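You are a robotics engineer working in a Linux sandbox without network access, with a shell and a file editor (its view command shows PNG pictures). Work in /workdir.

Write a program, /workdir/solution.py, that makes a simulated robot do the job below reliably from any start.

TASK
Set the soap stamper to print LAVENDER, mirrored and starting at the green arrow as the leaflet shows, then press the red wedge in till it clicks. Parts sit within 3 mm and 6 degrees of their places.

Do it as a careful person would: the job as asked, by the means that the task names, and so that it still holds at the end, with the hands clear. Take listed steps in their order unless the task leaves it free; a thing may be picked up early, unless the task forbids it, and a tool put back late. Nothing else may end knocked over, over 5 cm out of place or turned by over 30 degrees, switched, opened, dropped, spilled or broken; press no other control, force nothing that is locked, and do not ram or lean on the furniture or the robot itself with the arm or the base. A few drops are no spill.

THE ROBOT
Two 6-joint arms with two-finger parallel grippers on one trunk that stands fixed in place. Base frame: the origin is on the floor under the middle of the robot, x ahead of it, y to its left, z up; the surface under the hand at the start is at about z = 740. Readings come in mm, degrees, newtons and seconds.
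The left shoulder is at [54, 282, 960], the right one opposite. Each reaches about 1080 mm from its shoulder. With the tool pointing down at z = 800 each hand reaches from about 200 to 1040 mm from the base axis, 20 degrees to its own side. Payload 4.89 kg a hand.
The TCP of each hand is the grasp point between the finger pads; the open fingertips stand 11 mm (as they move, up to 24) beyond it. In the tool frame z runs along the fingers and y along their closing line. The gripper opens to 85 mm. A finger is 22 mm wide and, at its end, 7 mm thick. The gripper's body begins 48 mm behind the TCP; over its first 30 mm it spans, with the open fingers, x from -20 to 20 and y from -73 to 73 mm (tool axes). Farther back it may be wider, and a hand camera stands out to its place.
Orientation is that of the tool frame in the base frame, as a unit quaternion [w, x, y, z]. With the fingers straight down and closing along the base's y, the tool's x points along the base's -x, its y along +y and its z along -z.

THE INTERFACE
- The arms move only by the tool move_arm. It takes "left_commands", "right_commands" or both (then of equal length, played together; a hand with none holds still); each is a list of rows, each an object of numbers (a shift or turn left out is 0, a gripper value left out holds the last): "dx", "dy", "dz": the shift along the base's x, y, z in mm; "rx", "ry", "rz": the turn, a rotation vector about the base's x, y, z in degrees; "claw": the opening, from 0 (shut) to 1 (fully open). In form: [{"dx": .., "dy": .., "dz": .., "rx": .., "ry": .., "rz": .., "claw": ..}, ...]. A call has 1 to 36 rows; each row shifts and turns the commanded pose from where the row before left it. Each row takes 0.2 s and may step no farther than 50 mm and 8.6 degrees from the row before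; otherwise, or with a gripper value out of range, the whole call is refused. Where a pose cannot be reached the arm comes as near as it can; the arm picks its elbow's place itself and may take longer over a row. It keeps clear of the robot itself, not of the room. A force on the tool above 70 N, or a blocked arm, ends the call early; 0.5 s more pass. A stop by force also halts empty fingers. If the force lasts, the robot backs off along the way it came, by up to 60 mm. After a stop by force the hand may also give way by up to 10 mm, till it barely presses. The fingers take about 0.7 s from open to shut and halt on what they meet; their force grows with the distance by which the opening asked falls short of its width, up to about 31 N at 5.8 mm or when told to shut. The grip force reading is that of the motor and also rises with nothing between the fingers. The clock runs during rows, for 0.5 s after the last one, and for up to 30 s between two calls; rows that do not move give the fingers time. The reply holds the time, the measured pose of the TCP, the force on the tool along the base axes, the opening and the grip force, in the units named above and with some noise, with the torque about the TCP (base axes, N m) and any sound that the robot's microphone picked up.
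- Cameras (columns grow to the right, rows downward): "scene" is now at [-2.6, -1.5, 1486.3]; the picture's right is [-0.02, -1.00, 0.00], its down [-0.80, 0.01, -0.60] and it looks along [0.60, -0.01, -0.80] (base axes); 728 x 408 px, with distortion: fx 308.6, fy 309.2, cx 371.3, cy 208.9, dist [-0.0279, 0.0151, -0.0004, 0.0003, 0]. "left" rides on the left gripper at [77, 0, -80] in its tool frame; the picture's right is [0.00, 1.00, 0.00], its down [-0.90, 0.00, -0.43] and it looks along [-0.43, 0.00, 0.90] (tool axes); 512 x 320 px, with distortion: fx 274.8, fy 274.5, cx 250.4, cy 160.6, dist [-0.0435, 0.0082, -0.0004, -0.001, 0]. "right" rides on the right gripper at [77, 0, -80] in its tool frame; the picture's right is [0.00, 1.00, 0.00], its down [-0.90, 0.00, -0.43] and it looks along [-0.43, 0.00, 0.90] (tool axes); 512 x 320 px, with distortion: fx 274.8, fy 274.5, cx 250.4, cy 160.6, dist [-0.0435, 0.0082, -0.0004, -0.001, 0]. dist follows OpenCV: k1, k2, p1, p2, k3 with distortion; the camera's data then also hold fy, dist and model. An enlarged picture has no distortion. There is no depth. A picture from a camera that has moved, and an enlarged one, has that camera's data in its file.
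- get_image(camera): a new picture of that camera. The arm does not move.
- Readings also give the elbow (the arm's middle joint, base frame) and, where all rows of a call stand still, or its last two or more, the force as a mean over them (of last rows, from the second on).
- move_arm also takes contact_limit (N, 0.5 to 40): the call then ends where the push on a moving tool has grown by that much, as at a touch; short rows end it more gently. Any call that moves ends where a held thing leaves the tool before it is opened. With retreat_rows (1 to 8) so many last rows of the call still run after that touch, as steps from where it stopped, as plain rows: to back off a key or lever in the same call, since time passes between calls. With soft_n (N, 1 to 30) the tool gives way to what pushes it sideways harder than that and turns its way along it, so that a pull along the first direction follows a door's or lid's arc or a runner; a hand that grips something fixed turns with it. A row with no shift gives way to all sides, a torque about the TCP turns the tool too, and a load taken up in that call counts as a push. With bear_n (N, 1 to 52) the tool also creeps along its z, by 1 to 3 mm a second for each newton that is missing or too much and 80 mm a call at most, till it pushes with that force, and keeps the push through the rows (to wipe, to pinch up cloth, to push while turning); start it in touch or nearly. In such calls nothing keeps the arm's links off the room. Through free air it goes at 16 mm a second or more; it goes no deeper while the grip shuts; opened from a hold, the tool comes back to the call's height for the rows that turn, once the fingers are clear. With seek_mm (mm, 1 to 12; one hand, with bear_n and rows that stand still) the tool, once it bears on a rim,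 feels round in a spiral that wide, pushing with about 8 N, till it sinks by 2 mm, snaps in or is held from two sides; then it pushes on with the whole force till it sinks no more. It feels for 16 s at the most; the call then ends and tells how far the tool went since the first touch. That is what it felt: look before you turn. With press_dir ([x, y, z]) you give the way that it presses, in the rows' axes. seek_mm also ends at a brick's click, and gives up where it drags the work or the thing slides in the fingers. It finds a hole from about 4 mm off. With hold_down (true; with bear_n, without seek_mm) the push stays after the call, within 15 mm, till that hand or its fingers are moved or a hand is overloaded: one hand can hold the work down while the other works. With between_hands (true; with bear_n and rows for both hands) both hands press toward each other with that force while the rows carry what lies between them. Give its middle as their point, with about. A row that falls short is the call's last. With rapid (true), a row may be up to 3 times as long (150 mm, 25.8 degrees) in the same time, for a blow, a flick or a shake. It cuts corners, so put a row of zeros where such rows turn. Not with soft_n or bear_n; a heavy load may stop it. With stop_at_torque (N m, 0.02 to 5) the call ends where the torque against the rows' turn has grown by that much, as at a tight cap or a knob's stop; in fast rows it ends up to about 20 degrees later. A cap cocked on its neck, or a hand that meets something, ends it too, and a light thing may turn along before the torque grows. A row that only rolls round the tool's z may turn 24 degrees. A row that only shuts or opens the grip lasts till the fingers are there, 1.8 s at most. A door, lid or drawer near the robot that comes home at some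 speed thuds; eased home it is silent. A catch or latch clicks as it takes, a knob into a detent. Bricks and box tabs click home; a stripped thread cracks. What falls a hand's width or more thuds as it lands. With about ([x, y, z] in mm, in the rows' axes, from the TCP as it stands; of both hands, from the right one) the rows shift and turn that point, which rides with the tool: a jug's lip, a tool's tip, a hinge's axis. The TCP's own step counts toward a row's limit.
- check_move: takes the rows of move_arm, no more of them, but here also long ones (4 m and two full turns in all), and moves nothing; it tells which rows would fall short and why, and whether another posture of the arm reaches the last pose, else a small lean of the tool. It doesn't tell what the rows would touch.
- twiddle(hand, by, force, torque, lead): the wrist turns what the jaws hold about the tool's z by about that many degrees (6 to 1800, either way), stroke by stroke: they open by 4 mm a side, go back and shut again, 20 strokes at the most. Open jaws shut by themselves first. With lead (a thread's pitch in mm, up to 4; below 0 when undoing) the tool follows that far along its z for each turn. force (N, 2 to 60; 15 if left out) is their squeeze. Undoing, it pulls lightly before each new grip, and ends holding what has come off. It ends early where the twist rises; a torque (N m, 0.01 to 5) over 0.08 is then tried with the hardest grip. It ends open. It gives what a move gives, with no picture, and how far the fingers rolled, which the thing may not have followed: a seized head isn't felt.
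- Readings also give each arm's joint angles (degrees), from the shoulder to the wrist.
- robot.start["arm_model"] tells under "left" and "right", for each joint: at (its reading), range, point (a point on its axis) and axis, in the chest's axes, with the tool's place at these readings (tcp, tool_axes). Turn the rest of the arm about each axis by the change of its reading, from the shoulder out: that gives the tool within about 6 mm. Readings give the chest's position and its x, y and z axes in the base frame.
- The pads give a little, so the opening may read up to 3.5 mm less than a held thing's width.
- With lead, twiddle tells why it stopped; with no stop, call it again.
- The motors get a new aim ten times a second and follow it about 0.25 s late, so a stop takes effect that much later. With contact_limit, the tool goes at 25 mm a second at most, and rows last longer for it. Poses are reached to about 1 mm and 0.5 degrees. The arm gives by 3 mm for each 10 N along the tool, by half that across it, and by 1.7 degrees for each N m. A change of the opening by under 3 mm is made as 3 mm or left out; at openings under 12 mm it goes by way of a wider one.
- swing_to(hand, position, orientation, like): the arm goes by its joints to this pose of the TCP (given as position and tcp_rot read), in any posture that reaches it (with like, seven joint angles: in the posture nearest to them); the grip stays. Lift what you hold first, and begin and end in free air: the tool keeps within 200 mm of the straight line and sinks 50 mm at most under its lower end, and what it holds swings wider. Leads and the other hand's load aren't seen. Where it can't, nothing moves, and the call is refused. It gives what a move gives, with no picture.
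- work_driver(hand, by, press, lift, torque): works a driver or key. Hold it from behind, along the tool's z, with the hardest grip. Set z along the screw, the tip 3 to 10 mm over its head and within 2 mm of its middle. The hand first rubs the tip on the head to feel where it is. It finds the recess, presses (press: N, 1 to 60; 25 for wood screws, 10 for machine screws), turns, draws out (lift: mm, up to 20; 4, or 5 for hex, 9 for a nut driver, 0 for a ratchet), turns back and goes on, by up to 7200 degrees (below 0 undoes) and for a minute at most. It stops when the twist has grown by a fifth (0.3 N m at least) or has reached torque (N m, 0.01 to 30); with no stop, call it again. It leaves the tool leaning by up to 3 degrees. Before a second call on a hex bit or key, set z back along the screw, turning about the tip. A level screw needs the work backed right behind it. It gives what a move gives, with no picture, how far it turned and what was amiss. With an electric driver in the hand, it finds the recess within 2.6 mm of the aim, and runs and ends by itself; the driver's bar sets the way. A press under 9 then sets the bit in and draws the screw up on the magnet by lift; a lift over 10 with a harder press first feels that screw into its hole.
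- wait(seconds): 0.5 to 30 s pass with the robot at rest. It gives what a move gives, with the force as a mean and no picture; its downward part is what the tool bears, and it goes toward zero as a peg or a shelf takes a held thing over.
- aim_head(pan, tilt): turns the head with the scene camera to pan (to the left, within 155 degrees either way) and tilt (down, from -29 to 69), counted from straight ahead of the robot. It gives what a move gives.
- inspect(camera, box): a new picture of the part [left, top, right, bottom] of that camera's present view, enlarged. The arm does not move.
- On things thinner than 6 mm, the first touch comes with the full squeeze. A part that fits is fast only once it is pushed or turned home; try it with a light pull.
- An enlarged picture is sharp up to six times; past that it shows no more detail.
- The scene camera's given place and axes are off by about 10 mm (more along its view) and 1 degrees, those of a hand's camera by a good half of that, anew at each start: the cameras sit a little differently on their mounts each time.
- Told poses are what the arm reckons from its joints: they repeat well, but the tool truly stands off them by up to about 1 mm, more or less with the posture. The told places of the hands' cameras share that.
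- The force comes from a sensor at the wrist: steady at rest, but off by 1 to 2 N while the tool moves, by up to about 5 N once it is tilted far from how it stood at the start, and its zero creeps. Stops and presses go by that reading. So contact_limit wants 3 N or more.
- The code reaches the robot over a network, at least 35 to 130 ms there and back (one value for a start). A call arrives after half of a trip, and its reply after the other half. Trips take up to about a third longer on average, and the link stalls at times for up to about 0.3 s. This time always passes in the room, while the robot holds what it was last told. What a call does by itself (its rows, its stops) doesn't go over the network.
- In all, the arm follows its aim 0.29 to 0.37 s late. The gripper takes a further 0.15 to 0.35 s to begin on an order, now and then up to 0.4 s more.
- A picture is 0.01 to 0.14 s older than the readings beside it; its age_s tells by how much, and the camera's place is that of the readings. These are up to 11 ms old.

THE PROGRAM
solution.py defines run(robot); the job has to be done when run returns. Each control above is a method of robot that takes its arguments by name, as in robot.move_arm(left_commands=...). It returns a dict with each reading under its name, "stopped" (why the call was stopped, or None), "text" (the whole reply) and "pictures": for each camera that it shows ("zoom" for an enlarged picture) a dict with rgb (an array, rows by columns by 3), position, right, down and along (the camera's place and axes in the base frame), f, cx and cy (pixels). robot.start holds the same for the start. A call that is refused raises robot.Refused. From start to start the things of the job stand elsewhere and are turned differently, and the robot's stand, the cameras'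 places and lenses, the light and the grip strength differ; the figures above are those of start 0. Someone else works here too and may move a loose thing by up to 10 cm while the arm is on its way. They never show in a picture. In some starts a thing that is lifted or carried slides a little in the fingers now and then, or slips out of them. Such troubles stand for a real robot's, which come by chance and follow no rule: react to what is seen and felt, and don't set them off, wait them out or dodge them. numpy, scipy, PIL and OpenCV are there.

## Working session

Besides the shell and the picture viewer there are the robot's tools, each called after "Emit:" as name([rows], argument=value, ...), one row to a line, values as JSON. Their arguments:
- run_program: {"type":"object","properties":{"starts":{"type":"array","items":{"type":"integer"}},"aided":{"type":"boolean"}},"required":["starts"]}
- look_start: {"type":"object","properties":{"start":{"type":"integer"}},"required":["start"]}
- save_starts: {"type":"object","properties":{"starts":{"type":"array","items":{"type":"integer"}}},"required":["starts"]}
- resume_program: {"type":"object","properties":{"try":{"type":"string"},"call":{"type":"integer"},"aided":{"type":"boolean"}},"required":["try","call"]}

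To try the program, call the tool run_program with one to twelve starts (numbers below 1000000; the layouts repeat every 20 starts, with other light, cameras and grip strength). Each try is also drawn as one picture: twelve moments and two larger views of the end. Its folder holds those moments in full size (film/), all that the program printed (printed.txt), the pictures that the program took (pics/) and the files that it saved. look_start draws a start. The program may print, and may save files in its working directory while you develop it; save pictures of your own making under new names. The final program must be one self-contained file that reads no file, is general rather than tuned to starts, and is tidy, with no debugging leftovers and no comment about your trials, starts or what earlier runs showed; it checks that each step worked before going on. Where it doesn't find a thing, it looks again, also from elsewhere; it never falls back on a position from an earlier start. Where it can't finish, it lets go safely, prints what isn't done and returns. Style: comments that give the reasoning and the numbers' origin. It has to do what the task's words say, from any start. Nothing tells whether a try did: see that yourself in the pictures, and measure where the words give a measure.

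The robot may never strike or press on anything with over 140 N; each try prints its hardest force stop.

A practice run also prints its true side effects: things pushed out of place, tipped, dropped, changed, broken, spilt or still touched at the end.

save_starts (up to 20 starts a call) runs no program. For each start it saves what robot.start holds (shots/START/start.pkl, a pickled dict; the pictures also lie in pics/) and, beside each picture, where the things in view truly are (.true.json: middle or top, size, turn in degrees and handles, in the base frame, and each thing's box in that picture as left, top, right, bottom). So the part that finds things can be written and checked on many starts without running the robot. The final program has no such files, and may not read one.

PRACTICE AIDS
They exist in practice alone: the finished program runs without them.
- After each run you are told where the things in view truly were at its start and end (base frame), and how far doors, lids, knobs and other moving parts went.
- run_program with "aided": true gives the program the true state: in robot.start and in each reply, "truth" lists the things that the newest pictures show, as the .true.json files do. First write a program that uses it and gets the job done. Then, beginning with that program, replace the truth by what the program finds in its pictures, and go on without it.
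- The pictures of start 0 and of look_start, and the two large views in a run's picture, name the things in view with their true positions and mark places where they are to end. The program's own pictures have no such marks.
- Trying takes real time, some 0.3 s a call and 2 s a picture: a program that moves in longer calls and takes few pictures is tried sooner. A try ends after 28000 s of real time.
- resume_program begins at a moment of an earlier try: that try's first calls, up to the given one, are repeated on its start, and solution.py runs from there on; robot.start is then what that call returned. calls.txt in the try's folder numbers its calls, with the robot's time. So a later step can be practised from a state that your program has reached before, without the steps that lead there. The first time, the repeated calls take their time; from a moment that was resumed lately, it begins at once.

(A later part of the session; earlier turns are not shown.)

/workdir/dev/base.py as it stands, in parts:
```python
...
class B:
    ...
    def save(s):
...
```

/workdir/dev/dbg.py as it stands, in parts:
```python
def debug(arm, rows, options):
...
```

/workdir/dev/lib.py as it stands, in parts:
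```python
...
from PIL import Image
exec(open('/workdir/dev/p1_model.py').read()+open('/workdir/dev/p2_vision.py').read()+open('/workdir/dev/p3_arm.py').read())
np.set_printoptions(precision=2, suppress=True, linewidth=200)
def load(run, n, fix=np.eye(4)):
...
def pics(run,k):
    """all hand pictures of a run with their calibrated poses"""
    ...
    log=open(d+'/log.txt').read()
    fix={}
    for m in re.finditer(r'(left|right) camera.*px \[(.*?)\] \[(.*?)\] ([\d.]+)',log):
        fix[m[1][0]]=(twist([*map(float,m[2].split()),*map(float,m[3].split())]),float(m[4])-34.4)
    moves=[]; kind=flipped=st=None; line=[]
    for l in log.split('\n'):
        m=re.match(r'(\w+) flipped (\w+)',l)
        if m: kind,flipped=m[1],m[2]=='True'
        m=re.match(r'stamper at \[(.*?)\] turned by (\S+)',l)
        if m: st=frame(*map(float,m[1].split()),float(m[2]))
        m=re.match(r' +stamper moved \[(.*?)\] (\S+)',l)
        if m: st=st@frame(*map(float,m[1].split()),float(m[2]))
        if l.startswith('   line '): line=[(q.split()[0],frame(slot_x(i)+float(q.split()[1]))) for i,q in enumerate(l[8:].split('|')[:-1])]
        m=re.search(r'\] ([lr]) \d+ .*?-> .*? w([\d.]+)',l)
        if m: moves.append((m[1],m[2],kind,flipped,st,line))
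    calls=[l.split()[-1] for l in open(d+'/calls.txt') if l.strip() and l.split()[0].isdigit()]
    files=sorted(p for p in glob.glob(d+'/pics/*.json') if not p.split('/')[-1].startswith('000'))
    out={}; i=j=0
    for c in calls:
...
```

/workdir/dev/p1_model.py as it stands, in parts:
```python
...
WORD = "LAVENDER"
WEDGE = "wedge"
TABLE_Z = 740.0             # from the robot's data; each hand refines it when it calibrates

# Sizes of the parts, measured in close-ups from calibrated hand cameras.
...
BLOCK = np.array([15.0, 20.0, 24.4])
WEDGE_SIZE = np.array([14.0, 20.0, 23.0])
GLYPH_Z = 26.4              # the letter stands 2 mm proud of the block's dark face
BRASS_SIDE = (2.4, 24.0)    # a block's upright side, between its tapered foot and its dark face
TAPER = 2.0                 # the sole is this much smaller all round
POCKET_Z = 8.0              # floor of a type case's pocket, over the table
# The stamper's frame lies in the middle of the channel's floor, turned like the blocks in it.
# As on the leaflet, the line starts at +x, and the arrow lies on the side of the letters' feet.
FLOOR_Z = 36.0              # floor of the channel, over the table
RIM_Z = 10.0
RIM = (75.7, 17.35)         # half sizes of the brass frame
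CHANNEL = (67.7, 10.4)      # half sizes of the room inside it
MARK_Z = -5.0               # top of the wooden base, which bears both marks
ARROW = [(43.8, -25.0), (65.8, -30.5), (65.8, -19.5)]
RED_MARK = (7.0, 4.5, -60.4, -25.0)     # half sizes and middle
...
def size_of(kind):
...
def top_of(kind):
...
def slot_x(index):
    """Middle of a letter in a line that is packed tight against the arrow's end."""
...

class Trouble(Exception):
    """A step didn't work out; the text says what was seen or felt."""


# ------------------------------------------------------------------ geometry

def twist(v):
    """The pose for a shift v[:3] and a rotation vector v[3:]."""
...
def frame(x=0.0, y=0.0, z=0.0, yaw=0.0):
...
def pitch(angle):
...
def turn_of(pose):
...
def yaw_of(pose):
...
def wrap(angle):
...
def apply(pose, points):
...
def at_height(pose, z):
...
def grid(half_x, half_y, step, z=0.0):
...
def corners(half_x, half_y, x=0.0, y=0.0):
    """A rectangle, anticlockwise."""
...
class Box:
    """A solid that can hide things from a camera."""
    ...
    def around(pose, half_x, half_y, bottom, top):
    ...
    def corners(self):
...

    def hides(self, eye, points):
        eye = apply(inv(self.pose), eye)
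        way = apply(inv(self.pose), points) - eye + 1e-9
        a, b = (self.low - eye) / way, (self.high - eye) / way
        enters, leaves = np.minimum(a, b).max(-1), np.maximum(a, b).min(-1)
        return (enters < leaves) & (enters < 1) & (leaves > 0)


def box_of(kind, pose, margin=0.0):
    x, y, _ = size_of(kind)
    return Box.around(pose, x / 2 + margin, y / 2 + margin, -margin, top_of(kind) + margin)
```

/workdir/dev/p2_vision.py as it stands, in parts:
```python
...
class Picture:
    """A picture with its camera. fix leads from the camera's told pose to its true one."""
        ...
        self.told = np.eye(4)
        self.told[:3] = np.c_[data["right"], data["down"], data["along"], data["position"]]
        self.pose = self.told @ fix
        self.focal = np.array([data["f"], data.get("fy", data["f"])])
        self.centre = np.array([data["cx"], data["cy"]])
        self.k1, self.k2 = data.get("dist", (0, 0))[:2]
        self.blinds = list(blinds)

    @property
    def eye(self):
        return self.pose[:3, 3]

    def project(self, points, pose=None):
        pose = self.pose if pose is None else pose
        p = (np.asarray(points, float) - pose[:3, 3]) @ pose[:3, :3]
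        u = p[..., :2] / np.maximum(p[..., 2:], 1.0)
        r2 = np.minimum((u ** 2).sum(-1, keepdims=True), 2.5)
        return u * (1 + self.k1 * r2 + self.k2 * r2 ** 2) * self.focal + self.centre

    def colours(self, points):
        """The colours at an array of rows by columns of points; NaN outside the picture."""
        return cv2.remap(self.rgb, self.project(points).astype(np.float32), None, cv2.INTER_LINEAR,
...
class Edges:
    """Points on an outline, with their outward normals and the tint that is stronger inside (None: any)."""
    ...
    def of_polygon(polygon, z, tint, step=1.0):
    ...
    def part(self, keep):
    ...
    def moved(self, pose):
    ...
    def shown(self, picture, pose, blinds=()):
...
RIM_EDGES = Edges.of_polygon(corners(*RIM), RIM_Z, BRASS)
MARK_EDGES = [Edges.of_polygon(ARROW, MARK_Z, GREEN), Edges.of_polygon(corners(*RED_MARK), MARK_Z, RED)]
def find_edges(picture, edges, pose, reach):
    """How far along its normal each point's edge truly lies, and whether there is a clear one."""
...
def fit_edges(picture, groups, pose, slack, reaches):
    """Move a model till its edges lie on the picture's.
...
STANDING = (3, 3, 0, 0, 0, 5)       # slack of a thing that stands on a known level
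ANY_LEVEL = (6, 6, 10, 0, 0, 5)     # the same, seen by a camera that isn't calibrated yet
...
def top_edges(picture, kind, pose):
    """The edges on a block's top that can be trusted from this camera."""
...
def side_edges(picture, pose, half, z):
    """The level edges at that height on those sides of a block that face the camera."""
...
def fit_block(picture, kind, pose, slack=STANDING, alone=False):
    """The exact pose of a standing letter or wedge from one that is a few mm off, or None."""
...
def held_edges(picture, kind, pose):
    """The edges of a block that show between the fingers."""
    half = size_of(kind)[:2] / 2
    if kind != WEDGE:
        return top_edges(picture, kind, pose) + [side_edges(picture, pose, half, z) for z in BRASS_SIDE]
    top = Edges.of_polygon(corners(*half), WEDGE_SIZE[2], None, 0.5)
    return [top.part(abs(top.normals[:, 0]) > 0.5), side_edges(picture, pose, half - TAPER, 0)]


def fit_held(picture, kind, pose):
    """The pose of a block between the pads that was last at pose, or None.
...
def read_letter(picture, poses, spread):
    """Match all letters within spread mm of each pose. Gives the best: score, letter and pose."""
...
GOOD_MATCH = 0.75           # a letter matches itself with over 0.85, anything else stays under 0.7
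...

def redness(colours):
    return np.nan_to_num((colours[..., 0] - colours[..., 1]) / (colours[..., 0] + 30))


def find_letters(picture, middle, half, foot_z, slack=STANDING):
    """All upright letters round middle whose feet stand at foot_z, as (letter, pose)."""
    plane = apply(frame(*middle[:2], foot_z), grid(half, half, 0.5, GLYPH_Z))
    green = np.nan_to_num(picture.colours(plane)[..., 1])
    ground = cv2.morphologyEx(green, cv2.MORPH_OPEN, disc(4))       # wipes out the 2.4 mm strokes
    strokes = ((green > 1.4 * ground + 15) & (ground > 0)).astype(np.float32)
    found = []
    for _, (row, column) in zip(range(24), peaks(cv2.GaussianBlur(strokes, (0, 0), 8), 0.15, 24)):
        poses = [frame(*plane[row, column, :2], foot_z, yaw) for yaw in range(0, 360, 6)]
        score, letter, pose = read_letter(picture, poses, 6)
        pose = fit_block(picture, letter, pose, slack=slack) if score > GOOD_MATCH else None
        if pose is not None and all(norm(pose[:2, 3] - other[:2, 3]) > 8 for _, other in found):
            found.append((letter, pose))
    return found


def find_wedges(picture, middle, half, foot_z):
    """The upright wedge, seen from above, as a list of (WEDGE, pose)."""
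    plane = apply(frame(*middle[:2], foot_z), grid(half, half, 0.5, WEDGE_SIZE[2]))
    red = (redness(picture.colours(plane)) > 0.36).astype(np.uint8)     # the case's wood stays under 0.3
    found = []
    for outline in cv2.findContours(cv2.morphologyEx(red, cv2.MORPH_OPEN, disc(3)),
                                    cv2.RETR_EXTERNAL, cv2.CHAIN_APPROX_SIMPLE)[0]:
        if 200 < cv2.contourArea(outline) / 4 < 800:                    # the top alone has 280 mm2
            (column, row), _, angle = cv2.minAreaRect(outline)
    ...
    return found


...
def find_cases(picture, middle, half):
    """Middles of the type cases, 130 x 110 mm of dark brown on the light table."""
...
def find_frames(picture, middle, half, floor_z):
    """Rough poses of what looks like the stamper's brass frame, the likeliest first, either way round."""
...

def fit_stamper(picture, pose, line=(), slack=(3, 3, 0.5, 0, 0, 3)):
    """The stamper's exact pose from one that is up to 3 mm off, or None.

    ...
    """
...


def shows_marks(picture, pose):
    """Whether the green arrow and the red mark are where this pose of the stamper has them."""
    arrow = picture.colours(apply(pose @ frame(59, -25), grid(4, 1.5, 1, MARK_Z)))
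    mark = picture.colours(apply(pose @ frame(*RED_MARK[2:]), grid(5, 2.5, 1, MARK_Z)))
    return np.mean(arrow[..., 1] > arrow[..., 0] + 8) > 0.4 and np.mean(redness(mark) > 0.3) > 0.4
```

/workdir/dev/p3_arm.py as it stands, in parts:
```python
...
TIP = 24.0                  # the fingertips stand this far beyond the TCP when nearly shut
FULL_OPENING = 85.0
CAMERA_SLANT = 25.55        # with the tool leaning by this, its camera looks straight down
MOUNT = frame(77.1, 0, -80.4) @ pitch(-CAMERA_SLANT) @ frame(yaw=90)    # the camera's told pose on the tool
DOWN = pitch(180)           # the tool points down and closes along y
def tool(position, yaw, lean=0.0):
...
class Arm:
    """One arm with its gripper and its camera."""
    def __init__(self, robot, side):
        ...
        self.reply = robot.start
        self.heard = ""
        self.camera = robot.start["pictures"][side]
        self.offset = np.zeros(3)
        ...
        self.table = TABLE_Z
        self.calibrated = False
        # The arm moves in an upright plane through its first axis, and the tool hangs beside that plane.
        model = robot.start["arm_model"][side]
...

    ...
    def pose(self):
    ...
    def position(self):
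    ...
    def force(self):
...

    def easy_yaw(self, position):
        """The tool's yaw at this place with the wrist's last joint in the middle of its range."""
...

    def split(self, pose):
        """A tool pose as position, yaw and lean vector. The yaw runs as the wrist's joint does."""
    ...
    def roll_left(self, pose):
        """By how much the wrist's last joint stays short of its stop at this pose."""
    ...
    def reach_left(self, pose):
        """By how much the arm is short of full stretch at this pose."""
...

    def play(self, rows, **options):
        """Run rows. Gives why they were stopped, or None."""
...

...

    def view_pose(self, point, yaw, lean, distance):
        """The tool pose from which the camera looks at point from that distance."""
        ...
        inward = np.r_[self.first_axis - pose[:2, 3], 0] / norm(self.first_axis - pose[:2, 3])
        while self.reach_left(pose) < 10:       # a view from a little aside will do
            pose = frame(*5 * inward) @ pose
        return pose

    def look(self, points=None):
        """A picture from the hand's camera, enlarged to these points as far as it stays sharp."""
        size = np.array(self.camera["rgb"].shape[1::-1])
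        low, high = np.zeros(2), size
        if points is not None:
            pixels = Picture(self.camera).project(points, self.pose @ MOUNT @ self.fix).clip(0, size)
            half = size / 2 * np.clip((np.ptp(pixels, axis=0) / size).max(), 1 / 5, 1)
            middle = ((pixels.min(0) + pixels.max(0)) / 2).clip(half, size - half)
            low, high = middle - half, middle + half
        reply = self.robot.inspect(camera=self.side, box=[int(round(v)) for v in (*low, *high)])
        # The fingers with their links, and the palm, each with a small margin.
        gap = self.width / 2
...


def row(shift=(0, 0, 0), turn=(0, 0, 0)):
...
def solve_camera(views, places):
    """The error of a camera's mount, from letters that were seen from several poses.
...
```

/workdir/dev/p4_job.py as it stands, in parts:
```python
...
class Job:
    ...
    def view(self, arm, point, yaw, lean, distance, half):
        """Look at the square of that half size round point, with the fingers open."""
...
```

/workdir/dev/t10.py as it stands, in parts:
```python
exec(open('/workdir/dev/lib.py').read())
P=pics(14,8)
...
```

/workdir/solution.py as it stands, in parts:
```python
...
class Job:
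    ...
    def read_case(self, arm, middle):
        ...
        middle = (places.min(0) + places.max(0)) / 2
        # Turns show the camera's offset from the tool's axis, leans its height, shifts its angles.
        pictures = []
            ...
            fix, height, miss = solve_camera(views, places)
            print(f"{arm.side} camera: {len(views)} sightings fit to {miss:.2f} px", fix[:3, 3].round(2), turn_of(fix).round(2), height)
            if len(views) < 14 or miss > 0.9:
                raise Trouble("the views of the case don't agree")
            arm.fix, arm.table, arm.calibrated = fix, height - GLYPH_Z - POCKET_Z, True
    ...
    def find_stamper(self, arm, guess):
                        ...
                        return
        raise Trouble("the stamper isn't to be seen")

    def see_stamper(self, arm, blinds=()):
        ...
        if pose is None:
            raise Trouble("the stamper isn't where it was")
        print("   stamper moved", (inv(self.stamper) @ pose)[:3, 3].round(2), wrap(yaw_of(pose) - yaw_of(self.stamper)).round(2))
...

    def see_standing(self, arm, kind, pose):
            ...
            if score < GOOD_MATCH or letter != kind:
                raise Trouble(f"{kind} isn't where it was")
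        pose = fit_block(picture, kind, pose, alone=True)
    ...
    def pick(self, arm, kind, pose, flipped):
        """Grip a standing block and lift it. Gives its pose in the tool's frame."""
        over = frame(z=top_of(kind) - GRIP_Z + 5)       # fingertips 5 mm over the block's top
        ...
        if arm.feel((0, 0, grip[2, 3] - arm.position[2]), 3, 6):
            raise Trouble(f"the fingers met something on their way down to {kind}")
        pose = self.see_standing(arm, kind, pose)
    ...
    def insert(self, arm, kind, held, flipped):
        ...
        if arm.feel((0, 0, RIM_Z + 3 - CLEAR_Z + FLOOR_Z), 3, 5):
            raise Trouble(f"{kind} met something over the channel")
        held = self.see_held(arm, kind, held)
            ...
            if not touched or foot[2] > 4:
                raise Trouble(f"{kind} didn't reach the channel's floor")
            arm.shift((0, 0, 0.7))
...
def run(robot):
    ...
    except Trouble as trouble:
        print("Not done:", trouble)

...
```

```bash
cd /workdir && python3 - <<'E'
s=open('dev/p1_model.py').read()
s=s.replace("WEDGE_SIZE = np.array([14.0, 20.0, 23.0])","WEDGE_SIZE = np.array([13.7, 20.0, 23.0])")
open('dev/p1_model.py','w').write(s)
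s=open('dev/p2_vision.py').read()
s=s.replace("""    top = Edges.of_polygon(corners(*half), WEDGE_SIZE[2], None, 0.5)
    return [top.part(abs(top.normals[:, 0]) > 0.5), side_edges(picture, pose, half - TAPER, 0)]
""","""    top = Edges.of_polygon(corners(*half - (0, TAPER)), WEDGE_SIZE[2], None, 0.5)
    return [top.part(top.normals[:, 0] > 0.5), top.part(top.normals[:, 0] < -0.5),
            side_edges(picture, pose, half - TAPER, 0)]
""")
a=s.index("def fit_stamper("); b=s.index("def shows_marks(")
s=s[:a]+'''def fit_stamper(picture, pose, line):
    """The stamper's exact pose from one that is a few mm off, or None.

    line holds the blocks in it, as (kind, pose in the stamper's frame).
    """
    blocks = [box_of(kind, pose @ place, 0.5) for kind, place in line]
    brass = Box.around(pose, RIM[0] + 0.5, RIM[1] + 0.5, MARK_Z, RIM_Z)
    groups = [RIM_EDGES.shown(picture, pose, blocks)]
    groups += [edges.shown(picture, pose, [brass, *blocks]) for edges in MARK_EDGES]
    groups += [top_edges(picture, kind, pose @ place)[0].moved(place).shown(picture, pose)
               for kind, place in line if kind != WEDGE]
    groups = [edges for edges in groups if len(edges.points)]
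    # The long sides would agree with any shift along the line, so the edges across it are judged apart.
    across = np.concatenate([abs(edges.normals[:, 0]) > 0.7 for edges in groups] or [[]])
    if across.sum() < 10 or len(across) < 60:
        return None
    best, best_support = None, 0.5
    for along in (0, -4, 4, -8, 8):
        fitted, _ = fit_edges(picture, groups, pose @ frame(along), STANDING, (3.5, 2))
        fitted, _ = fit_edges(picture, groups, fitted, (3, 3, 0.5, 0, 0, 3), (1.2, 0.7))
        found = [find_edges(picture, edges, fitted, 1.0) for edges in groups]
        good = np.concatenate([clear & (abs(shift) < 0.5) for shift, clear in found])
        support = min(good[across].mean(), good[~across].mean())
        if support > best_support:
            best, best_support = fitted, support
        if support > 0.8:
            break
    print("      fit_stamper", round(best_support, 2), along, across.sum())
    return best


'''+s[b:]
open('dev/p2_vision.py','w').write(s)
E
cat > dev/t13.py <<'E'
exec(open('dev/lib.py').read())
import builtins,sys
from multiprocessing import Pool
last=[]
def print(*a): last.append(a)
def job(rk):
    run,k=rk; rng=np.random.default_rng(k)
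    P=pics(run,k); prev=None; out=[]
    for n,p in P.items():
        line=p.line
        if 17<p.width<22 and prev is not None and 17<prev.width<22 and norm(prev.tool-p.tool)<0.3:
            p.blinds+=[box_of(p.kind,p.tool@inv(tool((-6.5,0,37.0),180*p.flipped)),2)]; tag='h'
        elif p.width>80 and p.kind: line=line+[(p.kind,frame(slot_x(len(line))))]*(len(line)<9); tag='c'
        else: prev=p; continue
        prev=p
        last.clear(); f=fit_stamper(p,p.stamper,line)
        if f is None: out.append(f'{tag}{n} NONE'); continue
        s=f'{tag}{last[0][1]}/{last[0][3]}'
        for m in (3,6,12,25):
            a=rng.uniform(0,6.28); d=(m*np.cos(a),m*np.sin(a)*rng.choice([0.1,1]))
            last.clear(); g=fit_stamper(p,f@frame(*d,0,rng.normal()*1),line)
            if g is None: s+='-'
            elif norm((inv(f)@g)[:3,3])<0.8: s+='+'
            else: s+=f'[BAD {(inv(f)@g)[:3,3].round(1)} {last[0][1]}]'
        out.append(s)
    return f'{k}: '+' '.join(out)
with Pool(4) as pool:
    for r in pool.map(job,[(14,2),(14,3),(14,4),(14,5),(14,7),(14,8),(14,9),(14,10)]): builtins.print(r)
E
nproc; time python3 dev/t13.py; python3 dev/t11.py | grep wedge
```

```text
2
2: h0.84/81++-+ c0.97/124++-- h0.95/103+-+[BAD [20.6 -0.   0.7] 0.52] c1.0/160++-- h0.98/46++-- c1.0/231+++- h0.92/207+++- c0.94/280+++- h0.94/52+++- c1.0/399+++- h1.0/259++-- c0.95/464+++- h1.0/295+++- c0.97/489+--- h0.77/94+++-
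3: h0.54/76++-+ c1.0/124++++ h0.75/102+-+[BAD [18.6 -0.1  0.3] 0.58] c0.98/160++++ h0.76/139+-+- c0.94/231++-- h0.85/206+++-
4: h0.78/45++-- c1.0/124++-- h0.92/12+-[BAD [-14.4  -0.    0.2] 0.57]-
5: h1.0/45+--+ c0.88/124++++ h1.0/10+++- c0.78/160+++- h0.98/38+-+- c1.0/205+++- h1.0/46++-- c0.88/280+-+- c1.0/374+++- h1.0/87+--- c0.82/464+++- h0.92/82+++- c0.85/513++-- h0.93/84+++- c0.98/535++++ h0.92/132+++- c0.97/535+++- c0.97/535++++
7: h0.95/79+--+ c1.0/124+++- h0.96/104+++- c1.0/160++-+ h0.99/140+-+- c1.0/246+++- h0.98/183+++- c1.0/280+++- h1.0/253+--- c1.0/415+++- h1.0/262+++- c1.0/479++-- h1.0/281++++ c1.0/528+-+- h0.98/291+++-
8: h0.9/79+--+ c1.0/124+++- h0.93/104+++- c1.0/160++--
9: h1.0/45++-+ c0.97/124++-+ h1.0/11++-- c0.98/160+-+- h0.98/22+--- c0.99/231++-- h0.79/42++-- c0.99/280+-+- h1.0/18++-- c0.99/376++-- h0.97/92+--- c0.99/464++-- h1.0/94++-- c1.0/513+++- h1.0/96+-+[BAD [-14.6   0.1  -0.3] 0.61] c0.98/559++-- h0.95/143+++-
10: h0.86/81+++-
5 wedge [-6.7 -0.  37.4] 0.6 1.0 0 0 | wedge [-6.7 -0.  37.4] 0.6 0.8 -2.5 7 | wedge [-6.7 -0.  37.4] 0.5 0.99 0 0 | 
9 wedge [-6.8 -0.  37.4] 0.9 1.0 0 0 | wedge [-6.6 -0.  37.3] 0.3 0.97 0 0 | 
real	0m21.123s
user	0m37.519s
sys	0m0.481s
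```

```bash
cd /workdir && python3 - <<'E'
s=open('dev/p2_vision.py').read()
s=s.replace("if across.sum() < 10 or len(across) < 60:","if across.sum() < 20 or len(across) < 60:").replace("best, best_support = None, 0.5\n","best, best_support = None, 0.68      # a true fit has over 0.75, a false one about 0.5 to 0.6\n")
open('dev/p2_vision.py','w').write(s)
E
cat > dev/t14.py <<'E'
exec(open('dev/lib.py').read())
rows=[]
for run,k in [(14,2),(14,3),(14,4),(14,5),(14,7),(14,8),(14,9),(14,10),(13,1),(13,6)]:
    P=list(pics(run,k).values()); p=P[4]
    r,g,b=p.rgb.transpose(2,0,1)
    brass=np.clip(((g-b)/(g+10)-0.45)/0.2,0,1); red=np.clip(((r-2*g+b)/(r+30)-0.2)/0.15,0,1); dark=np.clip((b/(r+5)-0.65)/0.15,0,1)*(g<0.6*np.median(g)+20)
    m=np.dstack([np.maximum(red,brass),brass,dark])*255
    rows.append(np.vstack([cv2.resize(x.clip(0,255).astype(np.uint8),(320,200)) for x in (p.rgb,m)]))
Image.fromarray(np.vstack([np.hstack(rows[:5]),np.hstack(rows[5:])])).save('/tmp/s.png')
E
python3 dev/t14.py; python3 - <<'E'
import json,glob
import numpy as np
rows=[]
for k in range(20):
    t=json.load(open(glob.glob(f'/workdir/shots/{k}/pics/*scene*.true.json')[0]))
    t=t if isinstance(t,list) else t.get('things',t)
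    if k==0: print(t[0] if isinstance(t,list) else list(t.items())[0])
    d={x['name']:x for x in t} if isinstance(t,list) else t
    g=lambda n:np.array([v for kk,v in d.items() if n in kk][0].get('middle'))[:2]
    s=g('stamper'); rows.append(np.r_[s,g('leaflet')-s,g('left type')-s,g('right type')-s])
rows=np.array(rows); print(rows.min(0),rows.max(0)); print((rows[:,2]-np.maximum(rows[:,4],rows[:,6])).min())
E
```

```text
{'name': 'stamper block', 'centre': [525.0, -19.0, 763.0], 'size': [180.0, 64.0, 46.0], 'yaw': 88.0, 'tilt': 0, 'foot_top_z': [740.0, 786.0], 'box': [339, 197, 401, 220]}Traceback (most recent call last):
  File "<stdin>", line 10, in <module>
  File "<stdin>", line 9, in <lambda>
IndexError: too many indices for array: array is 0-dimensional, but 1 were indexed
```

View /tmp/s.png

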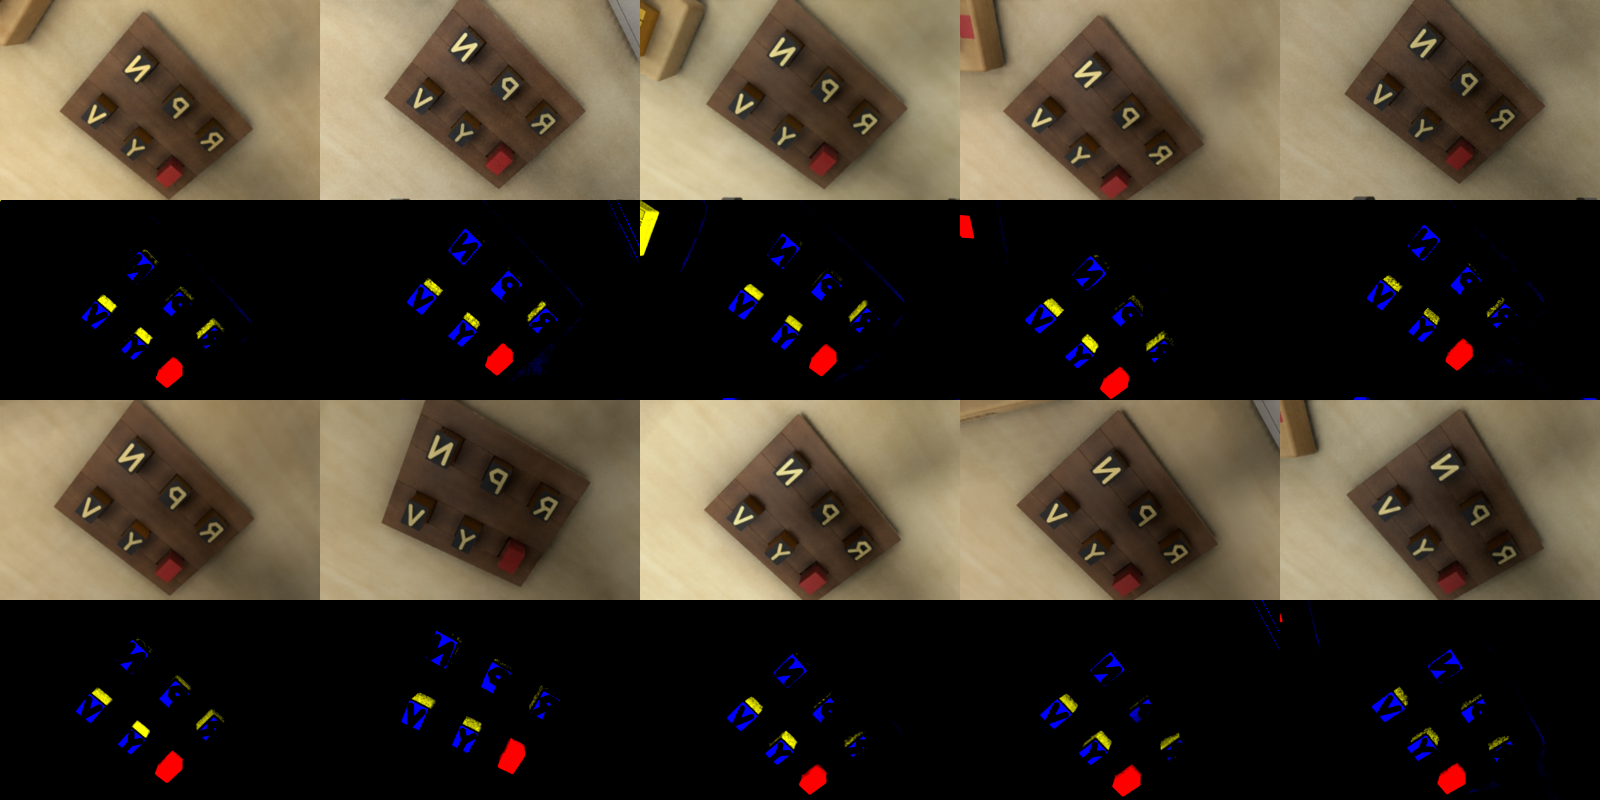

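```bash
cd /workdir && python3 - <<'E'
import json,glob
import numpy as np
rows=[]
for k in range(20):
    t=json.load(open(glob.glob(f'/workdir/shots/{k}/pics/*scene*.true.json')[0]))
    t=t if isinstance(t,list) else t.get('things',t)
    d={x['name']:x for x in t}
    g=lambda n:np.array([v for kk,v in d.items() if n in kk][0]['centre'])[:2]
    s=g('stamper'); rows.append(np.r_[s,g('leaflet')-s,g('left type')-s,g('right type')-s])
rows=np.array(rows); print(rows.min(0),rows.max(0)); print((rows[:,2]-np.maximum(rows[:,4],rows[:,6])).min()); print([(k,v['size'],v['yaw']) for k,v in d.items() if 'leaf' in k or 'case' in k or 'wedge' in k or ' f ' in k])
E
cat > dev/p2b_stray.py <<'E'
# ------------------------------------------------------------------ a block that lies anyhow

def ramp(value, low, high):
    return np.clip((value - low) / (high - low), 0, 1)


def wedge_like(colours):
    r, g, b = np.moveaxis(np.nan_to_num(colours), -1, 0)
    return ramp((r - 2 * g + b) / (r + 30), 0.2, 0.35)      # the wedge has over 0.4, the cases' wood under 0.17


def brass_like(colours):
    _, g, b = np.moveaxis(colours, -1, 0)
    return ramp((g - b) / (g + 10), 0.4, 0.6)               # brass has about 0.7, any wood under 0.4


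def face_like(colours):
    """A letter's face is dark grey, with the cream letter on it."""
    r, g, b = np.moveaxis(colours, -1, 0)
    return ramp(b / (r + 5), 0.6, 0.8) * (g < 0.6 * np.median(g) + 20)


class Shape:
    """Sample points on the faces and edges of a block, about its middle."""

    def __init__(self, kind):
        half = size_of(kind) / 2
        self.middle = frame(z=half[2])
        levels = ((half[:2] - TAPER, 0), (half[:2], WEDGE_FOOT if kind == WEDGE else BRASS_SIDE[0]),
                  (half[:2], 2 * half[2]))
        sole, ankle, top = ([(x, y, z - half[2]) for x, y in corners(*size)] for size, z in levels)
        faces = [top, sole[::-1]] + [[low[i - 1], low[i], high[i], high[i - 1]]
                                     for low, high in ((sole, ankle), (ankle, top)) for i in range(4)]
        spots, beside = [], {}
        for face in faces:
            a, b, c, d = np.array(face)
            area = np.cross(c - a, d - b) / 2       # as a vector along the outward normal
            spots += [((a + b + c + d) / 20 + 0.8 * corner, area, face is top) for corner in (a, b, c, d)]
            spots += [((a + b + c + d) / 4, area, face is top)]
            beside.update({edge: area / norm(area) for edge in zip(face, face[1:] + face[:1])})
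        self.spots, self.areas, self.on_top = map(np.array, zip(*spots))
        points = []
        for a, b in (edge for edge in beside if edge[0] < edge[1]):
            along = np.subtract(b, a)
            count = int(np.ceil(norm(along) / 4))
            points += [(a + (i + 0.5) / count * along, along / count, (beside[a, b], beside[b, a]))
                       for i in range(count)]
        self.points, self.pieces, self.sides = map(np.array, zip(*points))
        self.sharp = (self.sides[:, 0] * self.sides[:, 1]).sum(1) < 0.5


class Evidence:
    """What one picture says for a block of some kind, with the known things left out."""

    def __init__(self, picture, kind, known):
        self.picture = picture
        rgb = cv2.GaussianBlur(picture.rgb, (0, 0), 1.0)
        body = wedge_like(rgb) if kind == WEDGE else brass_like(rgb)
        self.likeness = np.dstack([body, body if kind == WEDGE else face_like(rgb)]).astype(np.float32)
        self.slopes = [cv2.Sobel(np.log(rgb + 30), -1, *order, scale=1 / 8) for order in ((1, 0), (0, 1))]
        for box in [*known, *picture.blinds]:
            outline = cv2.convexHull(picture.project(box.corners()).round().astype(np.int32))
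            for image, value in ((self.likeness, 0.2), *((slope, 0.0) for slope in self.slopes)):
                cv2.fillConvexPoly(image, outline, (value,) * 3)

    def scores(self, shape, turns, middles):
        """From 0 to 1, how well colours and edges bear out each of these poses of the shape."""
        def pixels(points):
            return self.picture.project(points @ turns.transpose(0, 2, 1) + middles[:, None]).astype(np.float32)

        def read(image, at):
            return cv2.remap(image, at, None, cv2.INTER_LINEAR)

        way = np.einsum("nji,nj->ni", turns, self.picture.eye - middles)
        seen = np.maximum(way @ shape.areas.T, 0)
        likeness = read(self.likeness, pixels(shape.spots))
        colour = (np.where(shape.on_top, likeness[..., 1], likeness[..., 0]) * seen).sum(1) / seen.sum(1)

        at = pixels(shape.points)
        along = pixels(shape.points + shape.pieces) - at
        length = norm(along, axis=-1) + 1e-6
        slope = norm(read(self.slopes[0], at) * along[..., 1:] - read(self.slopes[1], at) * along[..., :1], axis=-1)
        fronts = (np.einsum("nk,mik->nmi", way, shape.sides) > 0).sum(-1)
        weight = length * ((fronts == 1) + 0.5 * ((fronts == 2) & shape.sharp))     # the outline, and creases
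        edge = (weight * slope / (slope + 0.06 * length)).sum(1) / weight.sum(1)
        return 0.35 * colour + 0.65 * edge


def find_stray(pictures, kind, middle, half, table_z, known):
    """The pose of a block that lies anyhow within half of middle, and its score.

    Many guesses are drawn where all views have the block's colour; the best are refined by trial and error.
    """
    shape, chance = Shape(kind), np.random.default_rng(0)
    views = [Evidence(picture, kind, known) for picture in pictures]
    cells = np.concatenate([apply(frame(*middle[:2], table_z), grid(half, half, 3, z)) for z in range(8, 80, 3)])
    weight = np.prod([cv2.remap(view.likeness.max(-1), view.picture.project(cells).astype(np.float32), None,
                                cv2.INTER_LINEAR) + 0.02 for view in views], axis=0).ravel().astype(float) ** 2
    quarter_turns = Rotation.create_group("O")

    def best_of(turns, middles, groups):
        matrices = turns.as_matrix()
        scores = np.mean([view.scores(shape, matrices, middles) for view in views], axis=0)
        scores -= (middles[:, 2] + (matrices[:, 2] @ shape.points.T).min(1) < table_z - 1.5)    # sunk in the table
        best = scores.reshape(groups, -1).argmax(1) + np.arange(groups) * (len(scores) // groups)
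        best = best[np.argsort(-scores[best])]
        return turns[best], middles[best], scores[best]

    count = 6000
    turns = Rotation.from_euler("z", chance.uniform(0, 90, (count, 1)), degrees=True)
    turns, middles, scores = best_of(turns * quarter_turns[chance.integers(24, size=count)],
                                     chance.choice(cells.reshape(-1, 3), count, p=weight / weight.sum()), 100)
    for spread, kept in zip(np.geomspace(3, 0.1, 45), np.geomspace(100, 6, 45).astype(int)):
        tries = 1500 // kept
        parent = np.repeat(np.arange(kept), tries)
        change = spread * chance.normal(size=(len(parent), 6)) * chance.uniform(0, 1.5, (len(parent), 1))
        swap = quarter_turns[chance.integers(24, size=len(parent))].as_rotvec()     # another face uppermost
        swap *= chance.random((len(parent), 1)) < 0.2
        change[::tries], swap[::tries] = 0, 0
        turns, middles, scores = best_of(
            Rotation.from_rotvec(5 * change[:, 3:], degrees=True) * turns[parent] * Rotation.from_rotvec(swap),
            middles[parent] + change[:, :3], kept)
    return twist([*middles[0], *turns[0].as_rotvec(degrees=True)]) @ inv(shape.middle), scores[0]


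E
python3 - <<'E'
s=open('/workdir/dev/p1_model.py').read()
s=s.replace("TAPER = 2.0                 # the sole is this much smaller all round\n","TAPER = 2.0                 # the sole is this much smaller all round\nWEDGE_FOOT = 6.0            # height of the wedge's taper\n")
open('/workdir/dev/p1_model.py','w').write(s)
s=open('/workdir/dev/lib.py').read()
s=s.replace("+open('/workdir/dev/p3_arm.py')","+open('/workdir/dev/p2b_stray.py').read()+open('/workdir/dev/p3_arm.py')")
s+='''
def draw_stray(p,kind,pose,size=256,r=30):
    sh=Shape(kind); c=pose@sh.middle
    way=apply(inv(c),p.eye); fr=((sh.sides@way)>0).sum(-1)
    u0=p.project(c[:3,3]); rr=r*p.focal[0]/norm(p.eye-c[:3,3]); k=size/2/rr
    im=cv2.warpAffine(p.rgb,np.array([[k,0,size/2-k*u0[0]],[0,k,size/2-k*u0[1]]]),(size,size),flags=cv2.INTER_CUBIC).clip(0,255).astype(np.uint8)
    for q,f in zip(sh.points,fr):
        if f: cv2.circle(im,tuple(int(v) for v in (p.project(apply(c,q))-u0)*k+size/2),1,(255,0,255) if q[2]>size_of(kind)[2]/2-0.01 else (0,255,255),-1)
    return im
'''
open('/workdir/dev/lib.py','w').write(s)
E
cat > dev/t15.py <<'E'
exec(open('dev/lib.py').read())
P=pics(13,6); ps=[P[n] for n in (152,154,156)]
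mid=np.mean([p.tool[:3,3] for p in ps],0); tb=ps[0].table
known=[box_of(k,q,1.5) for k,q in find_letters(ps[2],mid,130,tb+8)]+[Box.around(ps[0].stamper,RIM[0]+1,RIM[1]+1,MARK_Z,GLYPH_Z)]
print(len(known))
t=time.time(); pose,s=find_stray(ps,'E',mid,130,tb,known); print(time.time()-t,s,pose,(pose@frame(z=12.2))[2,3]-tb)
Image.fromarray(np.hstack([draw_stray(p,'E',pose,400) for p in ps])).save('/tmp/s.png')
print(find_stray(ps,'E',mid,130,tb,known+[box_of('E',pose,1.5)])[1],find_stray(ps,WEDGE,mid,130,tb,known)[1])
E
python3 dev/t15.py
```

```text
4
3.7391648292541504 0.7493025158011394 [[ -0.9   -0.44   0.02 600.31]
 [ -0.43   0.89  -0.13 150.36]
 [  0.04  -0.12  -0.99 775.83]
 [  0.     0.     0.     1.  ]] 23.44671894516034
0.35273953422249643 0.31355851391759026Traceback (most recent call last):
  File "<stdin>", line 9, in <module>
  File "<stdin>", line 8, in <lambda>
IndexError: list index out of range
```

View /tmp/s.png

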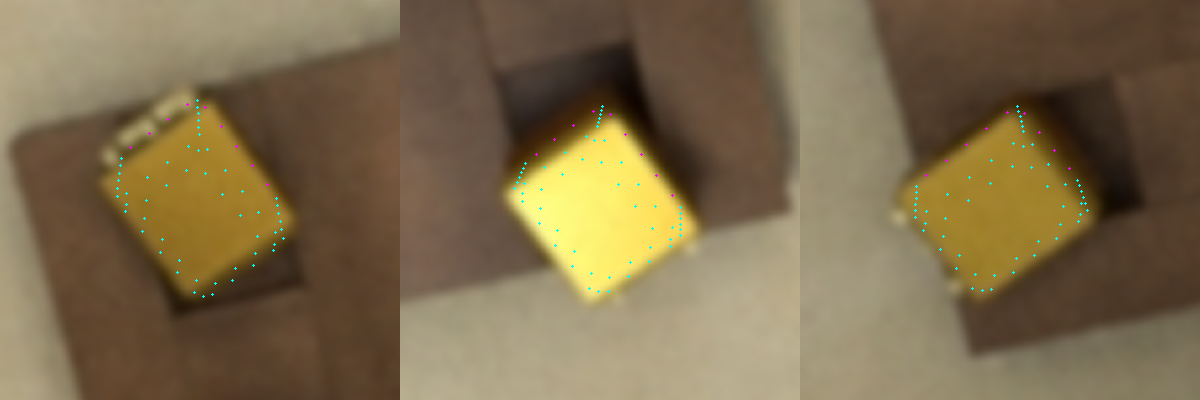

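```bash
cd /workdir && python3 - <<'E'
import json,glob
import numpy as np
rows=[]
for k in range(20):
    t=json.load(open(glob.glob(f'/workdir/shots/{k}/pics/*scene*.true.json')[0]))
    t=t if isinstance(t,list) else t.get('things',t)
    d={x['name']:x for x in t}
    g=lambda n:np.array(([v for kk,v in d.items() if n in kk] or [{'centre':[np.nan]*3}])[0]['centre'])[:2]
    s=g('stamper'); rows.append(np.r_[s,g('leaflet')-s,g('left type')-s,g('right type')-s])
rows=np.array(rows); print(np.nanmin(rows,0),np.nanmax(rows,0)); print(np.nanmin(rows[:,2]-np.maximum(rows[:,4],rows[:,6]))); print([(k,v['size'],v['yaw']) for k,v in d.items() if 'leaf' in k or 'case' in k or 'wedge' in k or ' f ' in k])
E
cat runs/01[234]*/log.txt | grep -o "stopped in.*" | sed 's/[0-9]\+/N/g; s/left hand/X/; s/right hand/X/' | sort | uniq -c; python3 -c "
import pickle; s=pickle.load(open('/workdir/shots/0/start.pkl','rb')); print(s['arm_model']['left']['range'], s['arm_model']['left']['point'][0], [k for k in s])"
```

```text
[ 525. -106.  217.  -91.  -17.  177.  -16. -219.] [ 657.   43.  289.  110.   42.  235.   46. -160.]
215.0
[('red wedge', [14.0, 20.0, 23.0], -89.0), ('right type case', [130.0, 110.0, 13.0], -89.0), ('letter f block', [15.0, 20.0, 26.0], -91.0), ('left type case', [130.0, 110.0, 13.0], -91.0), ('stamp leaflet', [420.0, 193.0, 265.0], -80.0)]
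     17 stopped in row N (X): the force on the tool changed by as much as was asked; the commanded pose now  
     38 stopped in row N (X): the force on the tool changed by as much as was asked; the commanded pose now l 
      1 stopped in row N (X): the force on the tool changed by as much as was asked; the commanded pose now li 
      1 stopped in row N (X): the held thing left the tool; the commanded pose is now the measured one
      2 stopped in row N (X): the held thing left the tool; the commanded pose is now the measured one 
      1 stopped in row N (X): the held thing left the tool; the commanded pose is now the measured one [N. N. N.]
[[-170.0, 170.0], [-95.0, 112.0], [0.0, 0.0], [2.0, 164.0], [-66.0, 273.0], [-170.0, 170.0], [-175.0, 175.0]] [60.0, 420.0, 0.0] ['stopped', 'text', 'time', 'left_position', 'left_tcp_rot', 'left_force', 'left_wrist_torque', 'left_width', 'left_grip_force', 'left_joint angles', 'left_elbow', 'right_position', 'right_tcp_rot', 'right_force', 'right_wrist_torque', 'right_width', 'right_grip_force', 'right_joint angles', 'right_elbow', 'chest position', 'chest axes', 'head pan, tilt', 'pictures', 'arm_model']
```

```bash
cd /workdir && python3 - <<'E'
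s=open('dev/p1_model.py').read()
s=s.replace('''WEDGE = "wedge"
''','''WEDGE = "wedge"
LINE = (*WORD, WEDGE)
''')
s=s.replace('''POCKET_Z = 8.0              # floor of a type case's pocket, over the table
''','''CASE = (65.0, 55.0, 13.0)   # a type case's half sizes and height
POCKET_Z = 8.0              # floor of its pockets, over the table
''')
s=s.replace('''MARK_Z = -5.0 ''','''BASE = (90.0, 32.0)         # half sizes of the wooden base
MARK_Z = -5.0 ''').replace("# top of the wooden base, which bears both marks","# its top, which bears both marks")
s=s.replace('''    def hides(self, eye, points):''','''    def top_under(self, points):
        """The height of the top under each point, for a box that stands level; 0 beside it."""
        p = apply(inv(self.pose), points)[..., :2]
        return ((p > self.low[:2]) & (p < self.high[:2])).all(-1) * (self.pose[2, 3] + self.high[2])

    def hides(self, eye, points):''')
s=s.replace('''class Trouble(Exception):
    """A step didn't work out; the text says what was seen or felt."""
''','''class Trouble(Exception):
    """A step didn't work out; the text says what was seen or felt."""


class Dropped(Trouble):
    """The fingers have lost what they held."""
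''')
s=s.replace('''def box_of(kind, pose, margin=0.0):''','''def middle_of(kind, pose):
    return apply(pose, (0, 0, size_of(kind)[2] / 2))


def square(middle, half):
    return Box.around(frame(*middle), half, half, 0, 0).corners()


def box_of(kind, pose, margin=0.0):''')
open('dev/p1_model.py','w').write(s)

s=open('dev/p2_vision.py').read()
s=s.replace('''def redness(colours):
    return np.nan_to_num((colours[..., 0] - colours[..., 1]) / (colours[..., 0] + 30))


''','')
s=s.replace("red = (redness(picture.colours(plane)) > 0.36).astype(np.uint8)     # the case's wood stays under 0.3","red = (wedge_like(picture.colours(plane)) > 0.5).astype(np.uint8)")
t=open('dev/p2b_stray.py').read()
a=t.index("def ramp("); b=t.index("class Shape:")
s=s.replace("def find_letters(",t[a:b]+"def find_letters(")
t=t[:a]+t[b:]
open('dev/p2b_stray.py','w').write(t)
a=s.index("def shows_marks(")
s=s[:a]+'''def shows_marks(picture, pose):
    """Whether the green arrow or the red mark is where this pose of the stamper has it."""
    arrow = picture.colours(apply(pose @ frame(59, -25), grid(4, 1.5, 1, MARK_Z)))
    mark = picture.colours(apply(pose @ frame(*RED_MARK[2:]), grid(5, 2.5, 1, MARK_Z)))
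    return np.mean(arrow[..., 1] > arrow[..., 0] + 8) > 0.4 or np.mean(wedge_like(mark)) > 0.4


def find_standing(pictures, middle, half, table_z):
    """The blocks that stand upright in a pocket, on the table or on a case, as (kind, pose).

    One view leaves a block's level open; it is the one on which another view agrees.
    """
    found = []
    for picture in pictures:
        for kind, pose in (find_letters(picture, middle, half, table_z + POCKET_Z)
                           + find_wedges(picture, middle, half, table_z + POCKET_Z)):
            ray = apply(pose, (0, 0, top_of(kind))) - picture.eye
            for level, other in itertools.product((POCKET_Z, 0, CASE[2]), pictures):
                guess = frame(*ray * (level - POCKET_Z) / ray[2]) @ pose
                if other is picture or any(norm(guess[:2, 3] - p[:2, 3]) < 13 for _, p in found):
                    continue
                second = fit_block(other, kind, guess)
                if second is not None and norm(second[:3, 3] - guess[:3, 3]) < 1.7:
                    found.append((kind, second))
    return found


'''
open('dev/p2_vision.py','w').write(s)

s=open('dev/p3_arm.py').read()
s=s.replace('''        self.heard = ""
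''','''        self.heard = ""             # the replies' texts, which name the sounds
        self.holding = False
''')
a=s.index("    def play("); b=s.index("    def view_pose(")
s=s[:a]+'''    def play(self, rows, limit=None):
        """Run rows. With limit they end where the push has grown by that much; gives whether it did."""
        options = {"contact_limit": limit} if limit else {}
        for first in range(0, len(rows), 36):
            try:
                self.reply = self.robot.move_arm(**{self.side + "_commands": rows[first:first + 36]}, **options)
            except self.robot.Refused as refusal:
                raise Trouble(f"a move of the {self.side} arm was refused: {refusal}")
            self.heard += self.reply["text"]
            debug(self, rows[first:first + 36], options)
            stopped = self.reply["stopped"]
            if self.holding and (self.width < EMPTY_WIDTH or "left the tool" in (stopped or "")):
                self.holding = False
                raise Dropped(f"the block slipped out of the {self.side} hand")
            if stopped and not limit:
                raise Trouble(f"the {self.side} arm was stopped: {stopped}")
            if stopped:
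                return True
        return False

    def go(self, goal, step=30.0, opening=None, limit=None):
        """Go straight to a pose through free air, easing in and out."""
        start, end = self.split(self.pose), self.split(goal)
        count = int(max(norm(end[:3] - start[:3]) / step, norm(end[3:] - start[3:]) / 7.5)) + 1
        shares = np.cumsum([0, 0.5] + [1] * (count - 1) + [0.5] if count > 1 else [0, 1]) / count
        poses = [frame(*v[:3], v[5]) @ twist([0, 0, 0, v[3], v[4], 0])
                 for v in start + shares[:, None] * (end - start)]
        rows = [row(b[:3, 3] - a[:3, 3], turn_of(b @ inv(a))) for a, b in zip(poses, poses[1:])]
        if opening is not None and not self.holding:
            rows[0]["claw"] = opening / FULL_OPENING
        if self.play(rows + [row()], limit):       # a row at rest, so that the next picture is of this pose
            raise Trouble(f"the {self.side} hand met something")
        if norm(self.position - goal[:3, 3]) > 4 or norm(turn_of(self.pose @ inv(goal))) > 2:
            raise Trouble(f"the {self.side} arm fell short of {goal[:3, 3].round()}")

    def settle(self, goal, across):
        """Take out the error along one direction. The joints move in steps that are worth up to 1 mm."""
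        self.go(goal, step=10)
        for _ in range(2):
            error = (goal[:3, 3] - self.position) @ across
            if abs(error) > 0.6:
                self.play([row(error * across)])

    def shift(self, shift, step=10.0, limit=None):
        """Shift in rows of step mm. With limit, gives whether something was touched."""
        count = max(1, int(np.ceil(norm(shift) / step)))
        return self.play([row(np.array(shift) / count)] * count, limit)

    def set_opening(self, opening):
        self.holding = False
        self.play([{"claw": opening / FULL_OPENING}])

    def grip(self, least, most):
        """Shut the fingers on something whose width lies in that range."""
        before = self.width
        self.set_opening(0)
        width = self.width
        if not least - 3.5 < width < most + 1.5:    # the pads give by up to 3.5 mm
            self.set_opening(before)
            raise Trouble(f"the fingers shut to {width} mm, which isn't the block's width")
        self.holding = True

    def rise_to(self, z):
        if self.position[2] < z - 1:
            self.go(at_height(self.pose, z), step=10)

    def travel(self, goal, opening=None):
        """Go to a pose by way of the safe height, and feel the way down from there."""
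        self.rise_to(self.safe_z)
        self.go(at_height(goal, max(goal[2, 3], self.safe_z)), opening=opening)
        if goal[2, 3] < self.safe_z:
            self.go(goal, step=5, limit=6)

'''+s[b:]
s=s.replace('''    def easy_yaw(''','''    @property
    def safe_z(self):
        """The TCP's height at which a block in the fingers clears everything on the table."""
        return self.table + CLEAR_Z + GRIP_Z + TIP

    def easy_yaw(''')
s=s.replace('''FULL_OPENING = 85.0
''','''FINGER = (11.0, 7.0)        # a finger's half width and its thickness
FULL_OPENING = 85.0
EMPTY_WIDTH = 8.0           # no block is this thin
GRIP_Z = 13.0               # fingertips over a gripped block's foot: 3 mm over the rim when it is seated
CLEAR_Z = FLOOR_Z + GLYPH_Z + 10    # over the table: clears the letters in the stamper
''')
s=s.replace('''    def look(self, points=None):
        """A picture from the hand's camera, enlarged to these points as far as it stays sharp."""
        size = np.array(self.camera["rgb"].shape[1::-1])
        low, high = np.zeros(2), size
        if points is not None:
            pixels = Picture(self.camera).project(points, self.pose @ MOUNT @ self.fix).clip(0, size)
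            half = size / 2 * np.clip((np.ptp(pixels, axis=0) / size).max(), 1 / 5, 1)
            middle = ((pixels.min(0) + pixels.max(0)) / 2).clip(half, size - half)
            low, high = middle - half, middle + half
        reply = self.robot.inspect(camera=self.side, box=[int(round(v)) for v in (*low, *high)])
''','''    def view(self, point, half, distance, lean=STEEP_LEAN, yaw=None):
        """Go and look at the square of that half size round point."""
        yaw = self.easy_yaw(point) if yaw is None else yaw
        self.travel(self.view_pose(point, yaw, lean, distance), opening=FULL_OPENING)
        return self.look(square(point, half))

    def look(self, points):
        """A picture from the hand's camera, enlarged to these points as far as it stays sharp."""
        size = np.array(self.camera["rgb"].shape[1::-1])
        pixels = Picture(self.camera).project(points, self.pose @ MOUNT @ self.fix).clip(0, size)
        half = size / 2 * np.clip((np.ptp(pixels, axis=0) / size).max(), 1 / 5, 1)
        middle = ((pixels.min(0) + pixels.max(0)) / 2).clip(half, size - half)
        box = [int(round(v)) for v in (*middle - half, *middle + half)]
        reply = self.robot.inspect(camera=self.side, box=box)
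''')
s=s.replace('''MOUNT = frame(''','''STEEP_LEAN = 15.0           # it looks nearly so, and the wrist stays further from the leaflet
MOUNT = frame(''')
s=s.replace('''        self.calibrated = False
''','''        self.case = None            # middle of its type case, once that has been read
''')
s=s.replace('''        while self.reach_left(pose) < 10:       # a view from a little aside will do
            pose = frame(*5 * inward) @ pose
        return pose
''','''        for _ in range(40):         # a view from a little aside will do
            if self.reach_left(pose) < 10:
                pose = frame(*5 * inward) @ pose
        return at_height(pose, max(pose[2, 3], self.safe_z))
''')
open('dev/p3_arm.py','w').write(s)
E
cat > dev/p4_job.py <<'E'
# ------------------------------------------------------------------ the job

# The fingers are 22 mm wide and a block only 15, so they take it off centre, toward the open
# end of the line: their edge then stays 3 mm short of the neighbour.
GRIP_SHIFT = 6.5
GRIP_OPENING = 34.0         # 7 mm of air beside the block, and more to the next row of the case
ENTRY_GAP = 2.2             # a letter goes down this far from its neighbour, then slides up to it
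TOUCH = 6.0                 # a push that stands clear of the force reading's 1 to 2 N of error
MOST_PRESS = 40.0           # push fits take up to 30 N
MOST_TROUBLES = 15
# To stand up a lying block, the tool swings from the first lean to the second. It ends with
# the camera on the low side, so that lean is the smaller one.
TURN_LEANS = (55.0, -35.0)


class Block:
    """A letter or the wedge. While it is ready, it stands at pose, where its arm can grip it."""

    def __init__(self, kind, pose, arm):
        self.kind, self.pose, self.arm, self.ready = kind, pose, arm, True
        self.place = None       # its pose in the stamper's frame, once it is set

    @property
    def middle(self):
        return middle_of(self.kind, self.pose)

    def stands_at(self, pose):
        """N and the wedge look the same when turned by half, so they keep the way round that they had."""
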